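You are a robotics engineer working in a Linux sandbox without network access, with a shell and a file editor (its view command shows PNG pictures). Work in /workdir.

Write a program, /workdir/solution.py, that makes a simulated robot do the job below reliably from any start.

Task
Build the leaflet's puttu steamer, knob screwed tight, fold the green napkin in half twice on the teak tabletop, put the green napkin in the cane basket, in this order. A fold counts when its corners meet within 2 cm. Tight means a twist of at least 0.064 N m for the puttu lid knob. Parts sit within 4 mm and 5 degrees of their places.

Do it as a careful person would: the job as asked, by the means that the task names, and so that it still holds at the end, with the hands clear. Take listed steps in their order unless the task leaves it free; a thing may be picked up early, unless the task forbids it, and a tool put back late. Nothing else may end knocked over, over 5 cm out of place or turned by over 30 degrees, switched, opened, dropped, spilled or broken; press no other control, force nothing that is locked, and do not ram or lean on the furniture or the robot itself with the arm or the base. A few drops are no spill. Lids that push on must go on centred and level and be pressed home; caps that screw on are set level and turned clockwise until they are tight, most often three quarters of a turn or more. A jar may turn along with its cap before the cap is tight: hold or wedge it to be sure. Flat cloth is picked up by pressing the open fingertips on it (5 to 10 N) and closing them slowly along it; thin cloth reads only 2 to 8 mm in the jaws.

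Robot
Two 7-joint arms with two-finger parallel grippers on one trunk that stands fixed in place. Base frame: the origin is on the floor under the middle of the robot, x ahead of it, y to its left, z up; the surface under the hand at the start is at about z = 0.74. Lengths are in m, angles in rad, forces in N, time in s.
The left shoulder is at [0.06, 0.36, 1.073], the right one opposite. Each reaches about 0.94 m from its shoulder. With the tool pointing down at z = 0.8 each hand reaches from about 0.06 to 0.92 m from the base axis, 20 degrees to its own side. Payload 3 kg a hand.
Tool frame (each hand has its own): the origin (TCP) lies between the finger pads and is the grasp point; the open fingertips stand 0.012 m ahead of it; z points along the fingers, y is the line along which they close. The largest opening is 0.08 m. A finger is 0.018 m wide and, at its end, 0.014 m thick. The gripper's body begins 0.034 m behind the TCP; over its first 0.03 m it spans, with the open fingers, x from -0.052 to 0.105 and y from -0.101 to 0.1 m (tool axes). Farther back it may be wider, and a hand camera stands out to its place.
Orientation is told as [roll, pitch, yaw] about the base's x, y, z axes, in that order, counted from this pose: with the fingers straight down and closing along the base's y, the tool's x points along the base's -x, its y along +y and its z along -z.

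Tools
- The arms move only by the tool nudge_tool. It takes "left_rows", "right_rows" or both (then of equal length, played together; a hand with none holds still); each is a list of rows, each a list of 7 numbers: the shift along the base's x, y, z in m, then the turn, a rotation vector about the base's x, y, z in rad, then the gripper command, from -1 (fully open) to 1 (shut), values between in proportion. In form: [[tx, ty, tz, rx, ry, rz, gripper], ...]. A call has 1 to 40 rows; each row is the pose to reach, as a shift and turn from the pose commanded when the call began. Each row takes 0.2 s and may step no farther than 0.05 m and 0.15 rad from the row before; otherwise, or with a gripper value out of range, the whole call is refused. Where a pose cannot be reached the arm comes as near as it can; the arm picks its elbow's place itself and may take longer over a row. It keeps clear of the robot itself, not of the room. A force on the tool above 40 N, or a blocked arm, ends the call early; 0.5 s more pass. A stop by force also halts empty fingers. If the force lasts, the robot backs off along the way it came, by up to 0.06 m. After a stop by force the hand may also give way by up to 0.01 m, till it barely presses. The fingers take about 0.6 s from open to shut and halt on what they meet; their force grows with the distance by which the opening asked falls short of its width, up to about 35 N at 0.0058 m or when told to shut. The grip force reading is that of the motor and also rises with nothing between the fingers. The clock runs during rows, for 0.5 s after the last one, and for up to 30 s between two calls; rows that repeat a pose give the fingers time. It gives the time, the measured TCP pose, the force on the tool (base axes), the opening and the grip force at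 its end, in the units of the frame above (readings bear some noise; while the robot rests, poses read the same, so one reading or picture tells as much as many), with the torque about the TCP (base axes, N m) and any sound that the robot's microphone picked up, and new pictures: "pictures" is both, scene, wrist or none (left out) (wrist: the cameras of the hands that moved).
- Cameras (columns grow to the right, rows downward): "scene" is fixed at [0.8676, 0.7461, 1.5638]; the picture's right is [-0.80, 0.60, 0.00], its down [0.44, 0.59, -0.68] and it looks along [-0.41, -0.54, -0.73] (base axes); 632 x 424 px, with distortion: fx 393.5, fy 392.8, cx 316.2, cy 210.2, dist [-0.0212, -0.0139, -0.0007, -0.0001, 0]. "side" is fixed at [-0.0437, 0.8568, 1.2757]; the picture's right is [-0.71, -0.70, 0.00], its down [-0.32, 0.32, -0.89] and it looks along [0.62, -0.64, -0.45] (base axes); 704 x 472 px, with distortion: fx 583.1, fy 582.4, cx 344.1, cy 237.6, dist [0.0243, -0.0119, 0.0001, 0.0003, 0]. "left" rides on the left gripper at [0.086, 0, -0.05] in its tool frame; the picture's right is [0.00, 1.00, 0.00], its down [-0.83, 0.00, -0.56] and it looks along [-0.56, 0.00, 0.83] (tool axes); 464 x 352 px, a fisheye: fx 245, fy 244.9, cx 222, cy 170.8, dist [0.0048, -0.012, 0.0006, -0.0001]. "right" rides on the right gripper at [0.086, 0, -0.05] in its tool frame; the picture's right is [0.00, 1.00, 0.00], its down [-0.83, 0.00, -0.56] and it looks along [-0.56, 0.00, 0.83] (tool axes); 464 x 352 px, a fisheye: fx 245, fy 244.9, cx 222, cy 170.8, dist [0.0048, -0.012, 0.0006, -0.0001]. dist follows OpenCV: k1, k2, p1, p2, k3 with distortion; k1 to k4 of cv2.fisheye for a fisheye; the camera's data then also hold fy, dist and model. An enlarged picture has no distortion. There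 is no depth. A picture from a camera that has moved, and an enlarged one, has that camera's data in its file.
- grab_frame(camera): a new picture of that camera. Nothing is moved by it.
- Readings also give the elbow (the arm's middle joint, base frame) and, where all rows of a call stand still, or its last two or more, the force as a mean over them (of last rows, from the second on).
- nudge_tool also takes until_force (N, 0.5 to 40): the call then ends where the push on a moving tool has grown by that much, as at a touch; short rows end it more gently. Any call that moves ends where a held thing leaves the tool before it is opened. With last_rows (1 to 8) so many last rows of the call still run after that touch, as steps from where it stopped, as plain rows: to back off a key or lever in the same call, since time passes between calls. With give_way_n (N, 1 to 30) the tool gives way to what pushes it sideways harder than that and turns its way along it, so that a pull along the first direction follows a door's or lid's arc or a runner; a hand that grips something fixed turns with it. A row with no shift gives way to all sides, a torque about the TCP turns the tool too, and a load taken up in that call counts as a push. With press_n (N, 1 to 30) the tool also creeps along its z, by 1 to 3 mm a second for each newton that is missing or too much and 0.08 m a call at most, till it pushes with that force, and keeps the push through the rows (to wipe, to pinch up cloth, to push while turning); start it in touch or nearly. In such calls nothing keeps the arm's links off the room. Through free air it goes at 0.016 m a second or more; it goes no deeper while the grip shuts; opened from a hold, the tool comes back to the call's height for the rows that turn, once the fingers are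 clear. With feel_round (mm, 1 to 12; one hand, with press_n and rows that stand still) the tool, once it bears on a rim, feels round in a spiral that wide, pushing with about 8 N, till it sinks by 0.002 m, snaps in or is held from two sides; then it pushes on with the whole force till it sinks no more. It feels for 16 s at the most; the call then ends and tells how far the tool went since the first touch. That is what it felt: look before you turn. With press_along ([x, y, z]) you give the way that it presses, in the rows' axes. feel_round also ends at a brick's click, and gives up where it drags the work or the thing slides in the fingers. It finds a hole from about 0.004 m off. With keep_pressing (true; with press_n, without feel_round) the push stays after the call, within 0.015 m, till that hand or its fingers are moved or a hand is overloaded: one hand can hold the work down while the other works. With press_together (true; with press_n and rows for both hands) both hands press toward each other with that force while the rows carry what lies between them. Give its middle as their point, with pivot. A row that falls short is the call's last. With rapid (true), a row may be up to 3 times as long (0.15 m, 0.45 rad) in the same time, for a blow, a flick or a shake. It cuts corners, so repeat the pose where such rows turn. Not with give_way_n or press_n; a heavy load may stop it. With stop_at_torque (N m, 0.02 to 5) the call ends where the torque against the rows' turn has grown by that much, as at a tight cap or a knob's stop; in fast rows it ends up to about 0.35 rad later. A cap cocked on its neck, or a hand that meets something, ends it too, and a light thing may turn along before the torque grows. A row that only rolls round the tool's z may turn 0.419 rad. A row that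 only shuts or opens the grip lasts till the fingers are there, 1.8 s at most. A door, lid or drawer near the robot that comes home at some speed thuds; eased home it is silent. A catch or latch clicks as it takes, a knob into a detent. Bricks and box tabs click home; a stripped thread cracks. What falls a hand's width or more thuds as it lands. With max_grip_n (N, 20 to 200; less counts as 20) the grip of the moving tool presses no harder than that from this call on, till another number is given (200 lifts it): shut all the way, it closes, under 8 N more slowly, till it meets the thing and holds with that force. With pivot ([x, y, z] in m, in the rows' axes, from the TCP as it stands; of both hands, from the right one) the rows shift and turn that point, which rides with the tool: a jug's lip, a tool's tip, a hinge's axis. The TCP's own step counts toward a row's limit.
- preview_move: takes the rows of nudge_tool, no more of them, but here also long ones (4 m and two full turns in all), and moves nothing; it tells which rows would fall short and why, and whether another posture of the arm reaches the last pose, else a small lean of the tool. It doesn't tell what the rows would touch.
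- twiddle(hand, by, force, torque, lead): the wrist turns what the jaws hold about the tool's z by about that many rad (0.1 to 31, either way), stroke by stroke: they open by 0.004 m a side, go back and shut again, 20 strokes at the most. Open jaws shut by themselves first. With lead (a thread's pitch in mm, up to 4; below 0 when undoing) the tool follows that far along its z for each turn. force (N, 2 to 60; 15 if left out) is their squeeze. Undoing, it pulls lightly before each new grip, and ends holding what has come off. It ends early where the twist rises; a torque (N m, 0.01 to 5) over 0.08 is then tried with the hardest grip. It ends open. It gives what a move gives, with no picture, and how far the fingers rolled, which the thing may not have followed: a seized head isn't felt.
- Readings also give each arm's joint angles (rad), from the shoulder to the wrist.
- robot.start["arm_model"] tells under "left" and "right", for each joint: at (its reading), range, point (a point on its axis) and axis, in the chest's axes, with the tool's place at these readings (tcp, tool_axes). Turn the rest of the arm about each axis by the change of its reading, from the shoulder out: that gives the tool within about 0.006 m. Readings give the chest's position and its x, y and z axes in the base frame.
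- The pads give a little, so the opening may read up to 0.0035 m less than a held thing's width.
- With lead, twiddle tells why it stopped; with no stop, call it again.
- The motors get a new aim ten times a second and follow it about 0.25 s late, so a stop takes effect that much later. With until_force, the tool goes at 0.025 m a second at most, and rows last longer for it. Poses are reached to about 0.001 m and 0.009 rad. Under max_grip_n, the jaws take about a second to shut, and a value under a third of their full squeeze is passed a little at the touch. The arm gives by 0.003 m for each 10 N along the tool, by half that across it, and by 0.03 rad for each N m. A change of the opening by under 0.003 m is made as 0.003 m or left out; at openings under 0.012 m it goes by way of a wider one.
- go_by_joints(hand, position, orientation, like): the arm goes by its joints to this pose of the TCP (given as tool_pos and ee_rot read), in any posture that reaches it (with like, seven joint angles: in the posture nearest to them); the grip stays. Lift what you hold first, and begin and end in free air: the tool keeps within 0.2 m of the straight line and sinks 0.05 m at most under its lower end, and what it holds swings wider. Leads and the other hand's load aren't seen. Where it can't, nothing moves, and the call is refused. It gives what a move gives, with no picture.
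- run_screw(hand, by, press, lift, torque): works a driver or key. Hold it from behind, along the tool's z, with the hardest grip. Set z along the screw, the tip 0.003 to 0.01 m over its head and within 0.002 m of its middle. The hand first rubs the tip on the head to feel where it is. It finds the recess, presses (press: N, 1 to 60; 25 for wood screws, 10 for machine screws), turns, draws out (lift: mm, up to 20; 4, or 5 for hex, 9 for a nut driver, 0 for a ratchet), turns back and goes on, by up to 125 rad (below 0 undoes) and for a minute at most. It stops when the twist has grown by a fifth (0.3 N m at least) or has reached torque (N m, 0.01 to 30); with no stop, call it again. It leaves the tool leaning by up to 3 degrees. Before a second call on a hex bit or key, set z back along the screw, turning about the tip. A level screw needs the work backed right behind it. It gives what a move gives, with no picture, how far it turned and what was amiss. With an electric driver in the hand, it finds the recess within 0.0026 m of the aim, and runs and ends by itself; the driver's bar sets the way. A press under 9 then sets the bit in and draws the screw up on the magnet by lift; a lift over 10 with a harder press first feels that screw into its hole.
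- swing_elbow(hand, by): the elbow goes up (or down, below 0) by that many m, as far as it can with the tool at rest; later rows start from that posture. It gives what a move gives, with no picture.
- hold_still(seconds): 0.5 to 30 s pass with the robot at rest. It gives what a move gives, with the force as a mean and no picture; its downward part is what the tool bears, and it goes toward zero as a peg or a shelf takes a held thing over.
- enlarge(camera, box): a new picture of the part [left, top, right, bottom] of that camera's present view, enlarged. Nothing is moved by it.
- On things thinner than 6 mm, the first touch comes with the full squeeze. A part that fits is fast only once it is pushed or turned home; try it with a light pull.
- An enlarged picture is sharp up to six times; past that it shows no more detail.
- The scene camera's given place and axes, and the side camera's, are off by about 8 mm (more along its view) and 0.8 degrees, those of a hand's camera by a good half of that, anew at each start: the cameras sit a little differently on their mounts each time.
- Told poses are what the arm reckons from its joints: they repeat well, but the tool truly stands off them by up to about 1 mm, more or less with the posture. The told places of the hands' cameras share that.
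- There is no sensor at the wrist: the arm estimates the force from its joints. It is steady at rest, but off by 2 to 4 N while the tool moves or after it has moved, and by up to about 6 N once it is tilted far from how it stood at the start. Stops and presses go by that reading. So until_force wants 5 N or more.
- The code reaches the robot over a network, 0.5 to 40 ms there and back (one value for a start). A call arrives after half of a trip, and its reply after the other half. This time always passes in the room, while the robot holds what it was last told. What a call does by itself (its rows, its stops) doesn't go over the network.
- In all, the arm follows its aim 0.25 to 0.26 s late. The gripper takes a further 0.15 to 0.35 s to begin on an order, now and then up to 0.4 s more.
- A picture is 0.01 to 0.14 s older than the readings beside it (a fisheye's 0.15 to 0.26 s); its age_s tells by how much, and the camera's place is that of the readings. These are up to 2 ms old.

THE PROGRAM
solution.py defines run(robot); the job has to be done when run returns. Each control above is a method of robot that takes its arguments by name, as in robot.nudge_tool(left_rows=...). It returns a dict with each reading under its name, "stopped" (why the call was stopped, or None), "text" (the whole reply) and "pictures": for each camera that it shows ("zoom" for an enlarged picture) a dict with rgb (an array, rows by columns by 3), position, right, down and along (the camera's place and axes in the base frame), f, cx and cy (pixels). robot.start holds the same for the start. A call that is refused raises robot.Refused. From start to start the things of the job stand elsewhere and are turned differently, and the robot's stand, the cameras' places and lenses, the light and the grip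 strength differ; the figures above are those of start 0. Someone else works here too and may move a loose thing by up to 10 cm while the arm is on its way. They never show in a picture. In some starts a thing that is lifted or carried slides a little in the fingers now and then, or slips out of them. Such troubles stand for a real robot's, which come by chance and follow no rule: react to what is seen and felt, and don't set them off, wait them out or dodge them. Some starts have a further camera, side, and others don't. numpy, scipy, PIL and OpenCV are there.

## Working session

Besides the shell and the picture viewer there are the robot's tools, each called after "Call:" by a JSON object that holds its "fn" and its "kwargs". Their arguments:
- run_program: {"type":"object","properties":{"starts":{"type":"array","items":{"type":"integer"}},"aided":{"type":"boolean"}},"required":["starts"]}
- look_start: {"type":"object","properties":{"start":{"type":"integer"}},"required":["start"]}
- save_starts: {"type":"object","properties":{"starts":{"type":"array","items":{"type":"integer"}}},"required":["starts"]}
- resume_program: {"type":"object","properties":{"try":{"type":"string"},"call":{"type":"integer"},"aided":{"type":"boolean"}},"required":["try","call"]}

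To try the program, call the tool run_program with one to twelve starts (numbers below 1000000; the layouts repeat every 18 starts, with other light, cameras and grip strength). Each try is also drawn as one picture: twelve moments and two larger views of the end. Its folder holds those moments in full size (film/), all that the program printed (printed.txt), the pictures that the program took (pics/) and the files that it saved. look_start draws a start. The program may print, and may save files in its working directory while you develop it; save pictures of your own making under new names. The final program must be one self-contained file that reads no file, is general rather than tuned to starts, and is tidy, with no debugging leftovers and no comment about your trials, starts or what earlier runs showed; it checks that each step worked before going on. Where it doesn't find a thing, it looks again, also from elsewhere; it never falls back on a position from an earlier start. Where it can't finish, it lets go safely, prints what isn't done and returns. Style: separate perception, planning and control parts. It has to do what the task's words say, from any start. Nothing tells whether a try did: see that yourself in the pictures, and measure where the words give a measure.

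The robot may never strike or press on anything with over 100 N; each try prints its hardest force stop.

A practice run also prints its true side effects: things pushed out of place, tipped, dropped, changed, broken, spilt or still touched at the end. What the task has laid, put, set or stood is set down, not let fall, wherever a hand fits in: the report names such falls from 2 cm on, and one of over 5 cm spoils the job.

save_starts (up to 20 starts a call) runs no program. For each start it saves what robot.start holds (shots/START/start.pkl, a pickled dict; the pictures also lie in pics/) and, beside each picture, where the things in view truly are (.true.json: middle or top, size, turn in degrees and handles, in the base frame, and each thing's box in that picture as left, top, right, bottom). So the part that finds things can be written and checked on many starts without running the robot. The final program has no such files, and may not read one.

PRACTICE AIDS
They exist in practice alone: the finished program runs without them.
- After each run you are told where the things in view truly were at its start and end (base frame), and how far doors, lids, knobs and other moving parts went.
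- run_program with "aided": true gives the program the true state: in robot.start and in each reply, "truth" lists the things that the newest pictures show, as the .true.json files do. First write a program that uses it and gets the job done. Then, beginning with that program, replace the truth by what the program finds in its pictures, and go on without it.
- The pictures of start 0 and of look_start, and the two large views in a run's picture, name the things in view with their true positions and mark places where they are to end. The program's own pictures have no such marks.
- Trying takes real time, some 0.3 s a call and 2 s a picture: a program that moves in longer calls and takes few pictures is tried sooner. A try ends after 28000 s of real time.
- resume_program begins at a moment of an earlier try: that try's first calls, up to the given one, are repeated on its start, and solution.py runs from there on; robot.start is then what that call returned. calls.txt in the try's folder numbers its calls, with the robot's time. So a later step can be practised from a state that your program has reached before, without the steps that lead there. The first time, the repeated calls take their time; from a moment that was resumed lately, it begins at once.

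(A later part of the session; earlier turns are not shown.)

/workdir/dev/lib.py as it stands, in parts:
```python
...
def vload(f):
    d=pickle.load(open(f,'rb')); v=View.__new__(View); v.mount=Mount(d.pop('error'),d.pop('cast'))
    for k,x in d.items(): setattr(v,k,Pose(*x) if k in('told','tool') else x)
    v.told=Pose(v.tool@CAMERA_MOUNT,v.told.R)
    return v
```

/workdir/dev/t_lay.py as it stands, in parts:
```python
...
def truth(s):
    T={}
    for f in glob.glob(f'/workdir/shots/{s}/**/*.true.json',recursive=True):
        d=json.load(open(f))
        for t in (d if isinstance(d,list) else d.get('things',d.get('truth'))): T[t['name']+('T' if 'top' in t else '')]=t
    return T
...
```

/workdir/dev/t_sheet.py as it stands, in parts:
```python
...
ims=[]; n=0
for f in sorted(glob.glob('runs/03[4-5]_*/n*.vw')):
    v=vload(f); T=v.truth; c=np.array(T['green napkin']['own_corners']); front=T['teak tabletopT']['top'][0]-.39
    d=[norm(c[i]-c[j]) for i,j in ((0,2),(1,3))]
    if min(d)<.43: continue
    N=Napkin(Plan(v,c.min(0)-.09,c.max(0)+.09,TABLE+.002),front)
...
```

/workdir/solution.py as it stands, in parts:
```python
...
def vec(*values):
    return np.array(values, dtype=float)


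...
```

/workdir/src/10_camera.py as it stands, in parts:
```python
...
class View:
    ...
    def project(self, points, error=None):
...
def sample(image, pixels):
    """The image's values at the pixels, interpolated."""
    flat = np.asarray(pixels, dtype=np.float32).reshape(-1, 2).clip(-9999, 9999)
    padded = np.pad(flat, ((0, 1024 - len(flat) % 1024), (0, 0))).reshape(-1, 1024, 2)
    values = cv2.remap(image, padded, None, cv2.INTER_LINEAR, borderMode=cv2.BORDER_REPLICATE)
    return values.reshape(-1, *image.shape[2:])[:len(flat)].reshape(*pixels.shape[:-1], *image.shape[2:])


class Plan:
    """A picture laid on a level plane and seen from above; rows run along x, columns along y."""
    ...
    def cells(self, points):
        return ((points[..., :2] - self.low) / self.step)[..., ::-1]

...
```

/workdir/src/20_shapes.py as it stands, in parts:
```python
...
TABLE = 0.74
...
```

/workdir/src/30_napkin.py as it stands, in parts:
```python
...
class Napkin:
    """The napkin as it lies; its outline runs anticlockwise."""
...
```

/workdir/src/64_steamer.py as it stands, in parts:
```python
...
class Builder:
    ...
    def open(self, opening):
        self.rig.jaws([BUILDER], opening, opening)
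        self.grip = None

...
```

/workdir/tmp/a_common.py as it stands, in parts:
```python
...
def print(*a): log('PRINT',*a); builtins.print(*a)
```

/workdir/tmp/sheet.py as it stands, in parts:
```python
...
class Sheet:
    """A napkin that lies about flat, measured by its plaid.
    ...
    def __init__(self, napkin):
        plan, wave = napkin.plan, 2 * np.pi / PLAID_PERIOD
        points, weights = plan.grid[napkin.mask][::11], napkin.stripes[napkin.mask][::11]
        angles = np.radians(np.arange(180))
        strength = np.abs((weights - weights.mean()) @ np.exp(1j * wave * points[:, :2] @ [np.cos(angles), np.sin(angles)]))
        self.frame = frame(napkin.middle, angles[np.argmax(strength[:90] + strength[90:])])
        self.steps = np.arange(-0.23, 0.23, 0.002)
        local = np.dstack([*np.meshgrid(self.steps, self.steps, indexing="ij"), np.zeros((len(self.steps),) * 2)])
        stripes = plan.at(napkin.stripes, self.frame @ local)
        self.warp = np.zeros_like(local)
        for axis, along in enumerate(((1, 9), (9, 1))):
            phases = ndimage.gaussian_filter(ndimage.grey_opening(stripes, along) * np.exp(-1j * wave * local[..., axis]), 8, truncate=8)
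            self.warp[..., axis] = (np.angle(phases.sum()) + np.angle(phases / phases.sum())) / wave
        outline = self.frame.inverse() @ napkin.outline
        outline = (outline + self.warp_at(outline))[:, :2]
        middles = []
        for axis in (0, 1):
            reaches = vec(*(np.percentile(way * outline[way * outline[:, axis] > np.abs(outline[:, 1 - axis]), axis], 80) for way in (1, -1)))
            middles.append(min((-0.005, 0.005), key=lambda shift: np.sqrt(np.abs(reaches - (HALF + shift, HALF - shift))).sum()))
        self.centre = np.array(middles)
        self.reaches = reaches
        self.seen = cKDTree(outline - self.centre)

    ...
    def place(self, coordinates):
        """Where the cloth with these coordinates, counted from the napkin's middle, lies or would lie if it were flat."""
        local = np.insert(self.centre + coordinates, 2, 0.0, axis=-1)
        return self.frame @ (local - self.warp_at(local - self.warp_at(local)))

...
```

View /workdir/tmp/a.png

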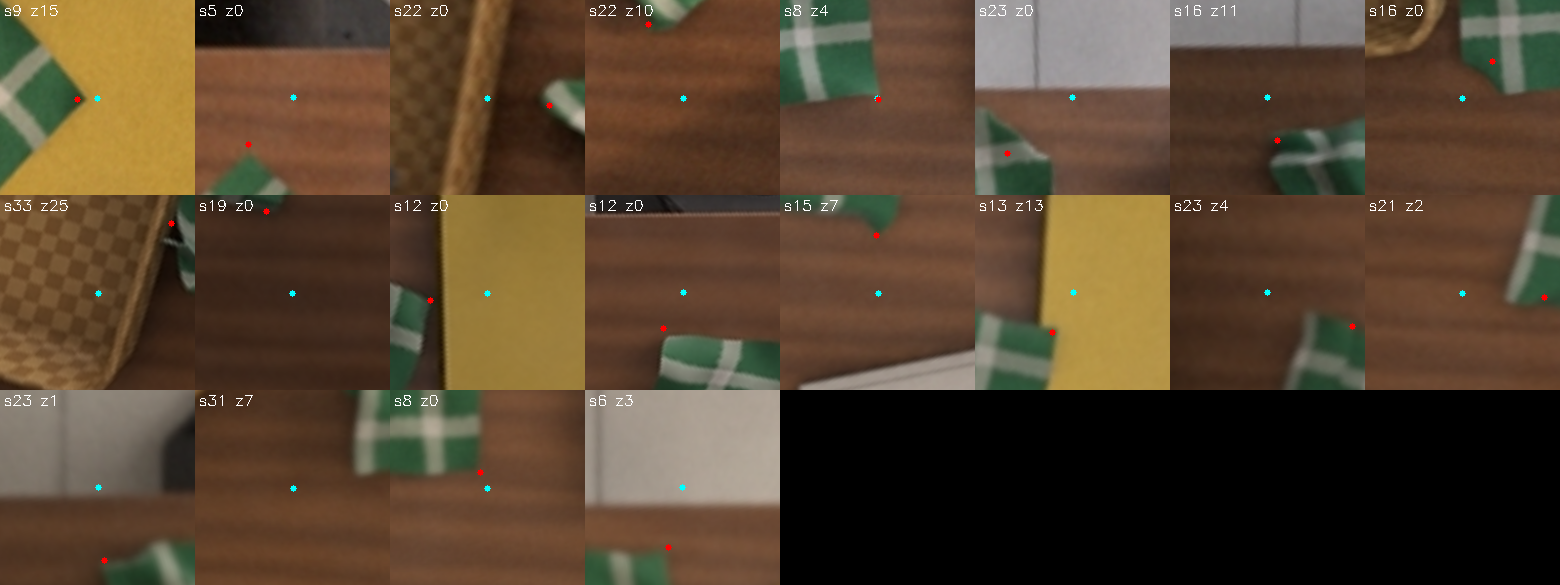

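```bash
cd /workdir; cat > tmp/d.py <<'E'
import sys; sys.path.insert(0,'dev')
from lib import *
exec(open('tmp/sheet.py').read())
v=vload('runs/034_start0/n07a.vw'); T=v.truth; c=np.array(T['green napkin']['own_corners']); front=T['teak tabletopT']['top'][0]-.39
N=Napkin(Plan(v,c.min(0)-.09,c.max(0)+.09,TABLE+.002),front); S=Sheet(N); print(c,S.frame,S.centre)
im=sample(v.rgb,v.project(N.plan.grid))[:,:,::-1].copy()
for u in np.arange(-3,4)*.05:
  for w in np.arange(-3,4)*.05: cv2.circle(im,tuple(np.round(N.plan.cells(S.place(vec(u,w)-S.centre))).astype(int)),3,(0,0,255),-1)
H=im.shape[0]; f=lambda a:cv2.cvtColor(cv2.resize(np.clip(a,0,255).astype(np.uint8),(H,H)),cv2.COLOR_GRAY2BGR)
cv2.imwrite('tmp/a.png',np.hstack([im,f(128+S.warp[...,0]*4000),f(128+S.warp[...,1]*4000)]))
print(len(glob.glob('runs/034_start1/n*.vw')))
E
python3 tmp/d.py
```

```text
[[ 0.412  0.193  0.749]
 [ 0.417 -0.157  0.741]
 [ 0.752 -0.156  0.746]
 [ 0.745  0.182  0.752]] Pose(p=array([0.5816, 0.0181, 0.742 ]), R=array([[1., 0., 0.],
       [0., 1., 0.],
       [0., 0., 1.]])) [-0.005  0.005]
9
```

View /workdir/tmp/a.png

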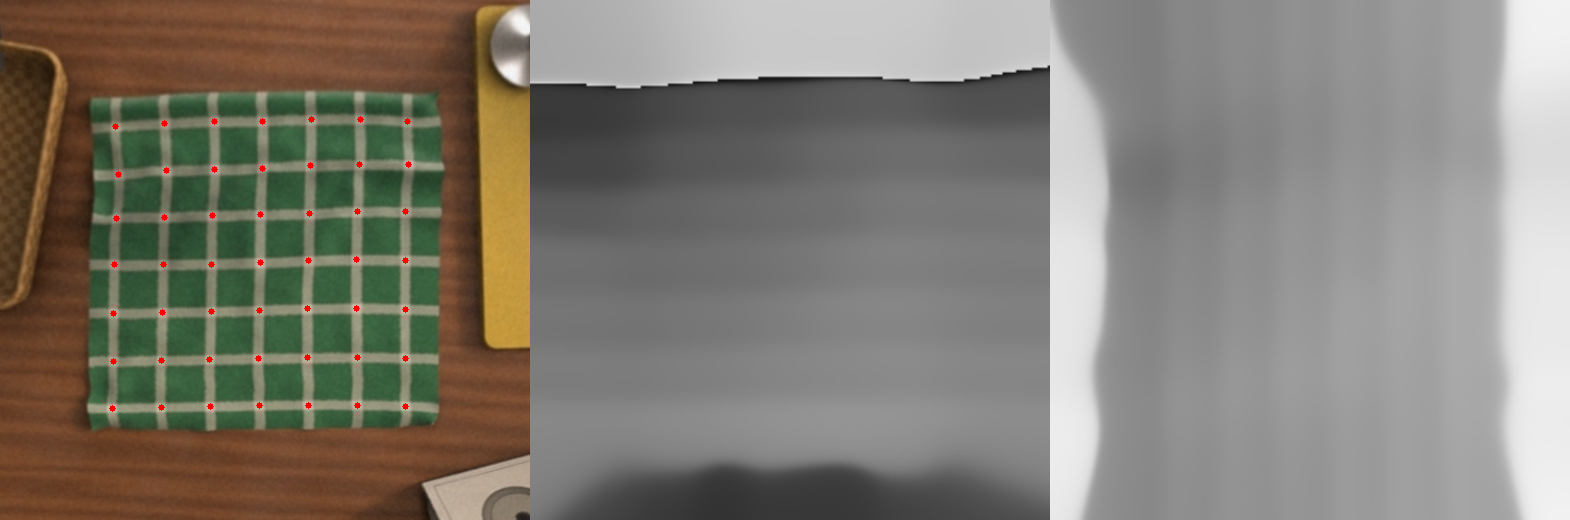

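```bash
cd /workdir; sed -i 's/stripes = plan.at(napkin.stripes, self.frame @ local)/stripes = plan.at((napkin.stripes - 0.3).clip(0) * plan.morph(napkin.mask, cv2.MORPH_ERODE, 0.013), self.frame @ local)/' tmp/sheet.py; sed -i 's/runs\/03\[4-5\]_\*/runs\/03[4-5]_*/; s/if min(d)<.43: continue/if min(d)<.40: continue/; s/n%3==0/n%2==0/' dev/t_sheet.py; python3 dev/t_sheet.py; python3 - <<'E'
import sys; sys.path.insert(0,'/workdir/dev')
from lib import *
v=vload('/workdir/runs/034_start1/n07a.vw'); print(v.truth['green napkin'])
E
```

```text
034_start0/n06a      0.91 [185. 171.] s 9 d10 z15 | s 5 d 1 z 0 | s15 d18 z 0 | s15 d18 z10
034_start0/n07a      0.92 [184. 175.] s 8 d 5 z 8 | s 8 d 5 z 0 | s 7 d 5 z 5 | s11 d15 z11
034_start1/n04a      0.87 [184. 175.] s12 d13 z 8 | s12 d17 z19 | s 5 d 2 z 0 | s31 d62 z 6
034_start1/n05a      0.93 [175. 183.] s10 d12 z 9 | s13 d24 z19 | s 8 d 7 z 0 | s24 d45 z 0
034_start1/n06a      0.94 [175. 183.] s10 d12 z 9 | s14 d28 z 7 | s 9 d 8 z 0 | s24 d45 z 0
034_start1/n07a      0.94 [175. 183.] s 9 d12 z 9 | s16 d33 z13 | s10 d 9 z 0 | s24 d45 z 0
034_start1/n08a      0.93 [175. 183.] s 9 d13 z 9 | s17 d33 z 7 | s 7 d 4 z 0 | s24 d44 z 0
034_start1/n09a      0.93 [186. 174.] s 8 d12 z 9 | s18 d42 z 6 | s10 d 8 z 0 | s24 d44 z 0
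034_start13/n04a     0.91 [175. 182.] s 7 d10 z11 | s12 d15 z13 | s 3 d 1 z 0 | s11 d11 z 3
034_start3/n06a      0.93 [185. 175.] s 4 d 2 z 4 | s21 d34 z 0 | s13 d16 z11 | s16 d24 z 0
034_start3/n07a      0.94 [185. 174.] s 3 d 2 z 4 | s22 d36 z 0 | s 6 d 8 z 9 | s25 d39 z 6
034_start3/n08a      0.93 [185. 174.] s 4 d 2 z 4 | s22 d35 z 0 | s 6 d 8 z 9 | s25 d39 z 6
034_start3/n09a      0.91 [185. 175.] s 3 d 1 z 7 | s18 d17 z 0 | s 7 d 9 z11 | s20 d28 z 0
034_start3/n10a      0.89 [173. 183.] s 3 d 4 z 6 | s21 d40 z 0 | s 6 d 7 z11 | s21 d34 z 0
034_start3/n11a      0.88 [173. 181.] s 6 d 8 z 7 | s21 d40 z 0 | s 7 d 6 z11 | s24 d35 z 0
034_start3/n12a      0.91 [173. 179.] s11 d13 z10 | s20 d41 z 0 | s 6 d 6 z10 | s25 d41 z 2
034_start3/n13a      0.93 [185. 175.] s 6 d 8 z10 | s24 d45 z 0 | s 5 d 9 z12 | s18 d30 z 0
034_start3/n14a      0.92 [185. 175.] s 9 d 9 z10 | s21 d41 z 0 | s 7 d 7 z 9 | s22 d37 z 0
034_start3/n15a      0.94 [185. 175.] s 6 d 7 z10 | s18 d31 z 0 | s 5 d 8 z 9 | s18 d31 z 0
034_start3/n16a      0.92 [174. 182.] s10 d13 z15 | s21 d39 z 0 | s 5 d 5 z 8 | s22 d38 z 0
034_start3/n17a      0.91 [174. 182.] s15 d15 z 7 | s21 d39 z 0 | s 6 d 6 z 9 | s22 d38 z 0
034_start3/n18a      0.93 [185. 175.] s19 d20 z 5 | s20 d39 z 0 | s 6 d 6 z 9 | s25 d45 z 0
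034_start4/n14a      0.91 [184. 174.] s 6 d12 z15 | s17 d30 z10 | s 5 d 3 z 3 | s20 d21 z 3
034_start5/n07a      0.87 [174. 182.] s25 d38 z25 | s14 d14 z 0 | s 6 d 6 z 0 | s12 d10 z 0
034_start5/n08a      0.84 [135. 210.] s44 d40 z 2 | s44 d56 z28 | s 1 d17 z14 | s24 d53 z 1
034_start5/n09a      0.87 [185. 125.] s 8 d 3 z 3 | s12 d18 z24 | s57 d71 z22 | s69 d88 z15
034_start6/n04a      0.88 [185. 148.] s11 d14 z21 | s 9 d 7 z 0 | s26 d42 z 5 | s31 d46 z 6
034_start6/n06a      0.85 [175. 181.] s12 d11 z 7 | s 8 d 8 z13 | s22 d43 z 4 | s19 d39 z 2
034_start6/n07a      0.84 [175. 177.] s12 d13 z 6 | s 6 d 7 z 0 | s24 d43 z 3 | s21 d40 z 2
034_start6/n08a      0.84 [175. 176.] s13 d14 z 5 | s 6 d 7 z 0 | s26 d42 z 3 | s21 d40 z 2
034_start6/n09a      0.84 [176. 175.] s 6 d15 z 0 | s20 d47 z 0 | s25 d45 z 3 | s18 d38 z 2
034_start9/n09a      0.89 [175. 183.] s15 d15 z 1 | s28 d50 z 7 | s 6 d 3 z 0 | s 7 d 4 z 3
035_start3/n01a      0.93 [185. 175.] s 3 d 3 z 4 | s22 d35 z 0 | s 6 d 5 z 6 | s16 d23 z 0
{'name': 'green napkin', 'centre': [0.598, 0.183, 0.741], 'corners': [[0.412, 0.032, 0.741], [0.722, -0.009, 0.742], [0.789, 0.33, 0.75], [0.453, 0.361, 0.753]], 'top_z': 0.754, 'own_corners': [[0.789, 0.33, 0.75], [0.462, 0.351, 0.754], [0.412, 0.032, 0.741], [0.723, 0.018, 0.741]], 'lies_open': 0.96}
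```

View /workdir/tmp/a.png

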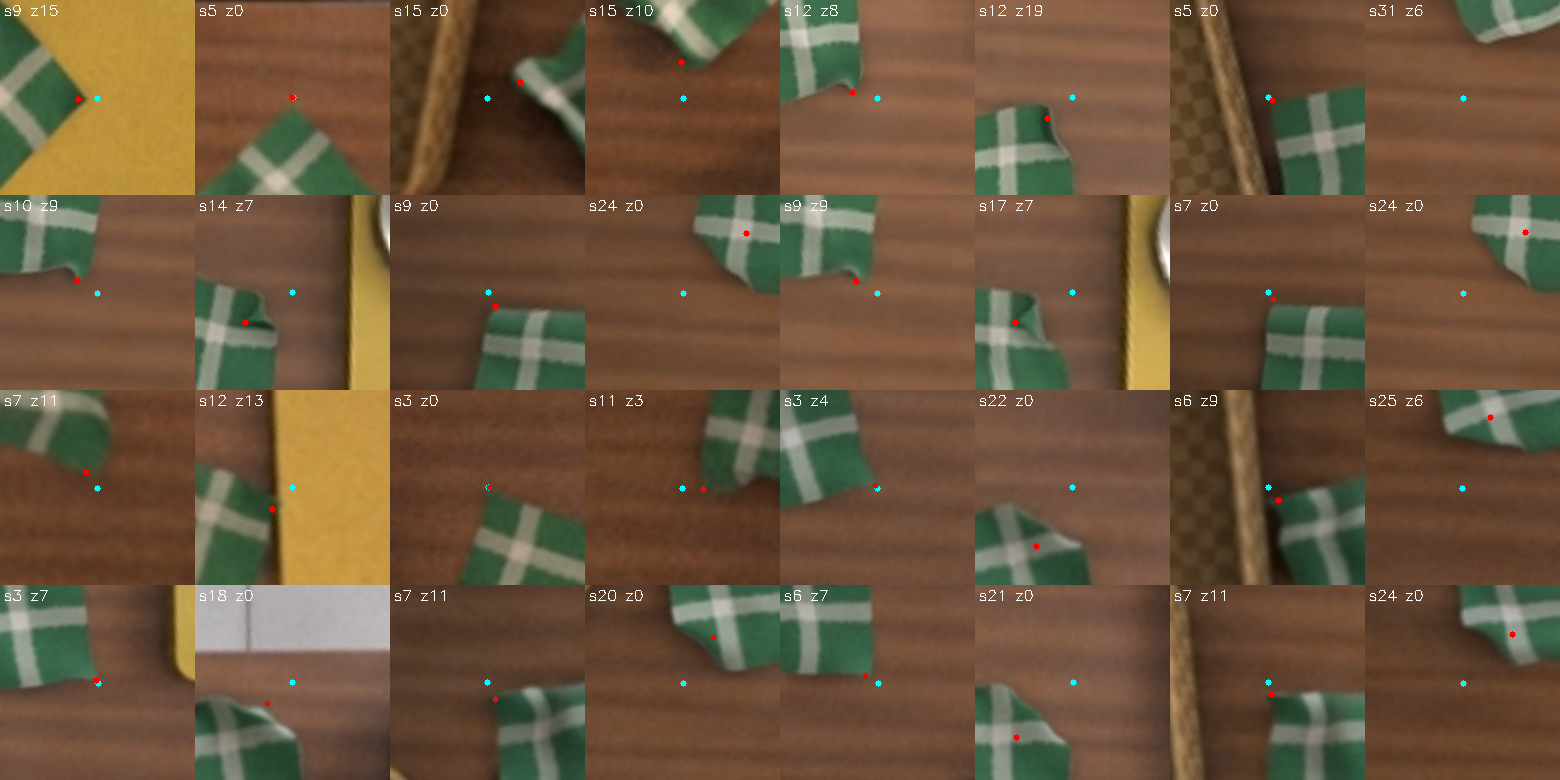

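```bash
cd /workdir; ls; wc -l src/*.py tmp/sheet.py tmp/a_common.py tmp/c_common.py dev/*.py
```

```text
__pycache__
dev
pics
runs
shots
solution.py
src
start0
tmp
   127 src/00_geometry.py
   122 src/10_camera.py
   146 src/20_shapes.py
    90 src/22_fit.py
   277 src/24_room.py
   148 src/30_napkin.py
    57 src/40_kinematics.py
   184 src/42_clearance.py
   192 src/44_grasps.py
   324 src/46_lays.py
   105 src/60_rig.py
   135 src/62_pilot.py
   281 src/64_steamer.py
   119 src/66_cloth.py
    45 tmp/sheet.py
    33 tmp/a_common.py
    51 tmp/c_common.py
   102 dev/base.py
    73 dev/dbg.py
    25 dev/fake.py
    22 dev/lib.py
    13 dev/nap_draw.py
     9 dev/plaid.py
    24 dev/prof.py
     7 dev/saved.py
    12 dev/seq.py
     6 dev/sub.py
    14 dev/sum.py
    10 dev/t_asm.py
    13 dev/t_cal.py
    11 dev/t_col.py
    10 dev/t_cup.py
    34 dev/t_dry.py
    20 dev/t_find.py
    11 dev/t_handle.py
    12 dev/t_knob.py
    30 dev/t_knob2.py
    12 dev/t_knob3.py
    15 dev/t_knobplan.py
    22 dev/t_lay.py
    16 dev/t_lays.py
    14 dev/t_leaf.py
    10 dev/t_nap.py
    17 dev/t_plan.py
    15 dev/t_room.py
    26 dev/t_seq.py
    18 dev/t_sheet.py
    12 dev/t_wall.py
    13 dev/tile.py
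  3084 total
```

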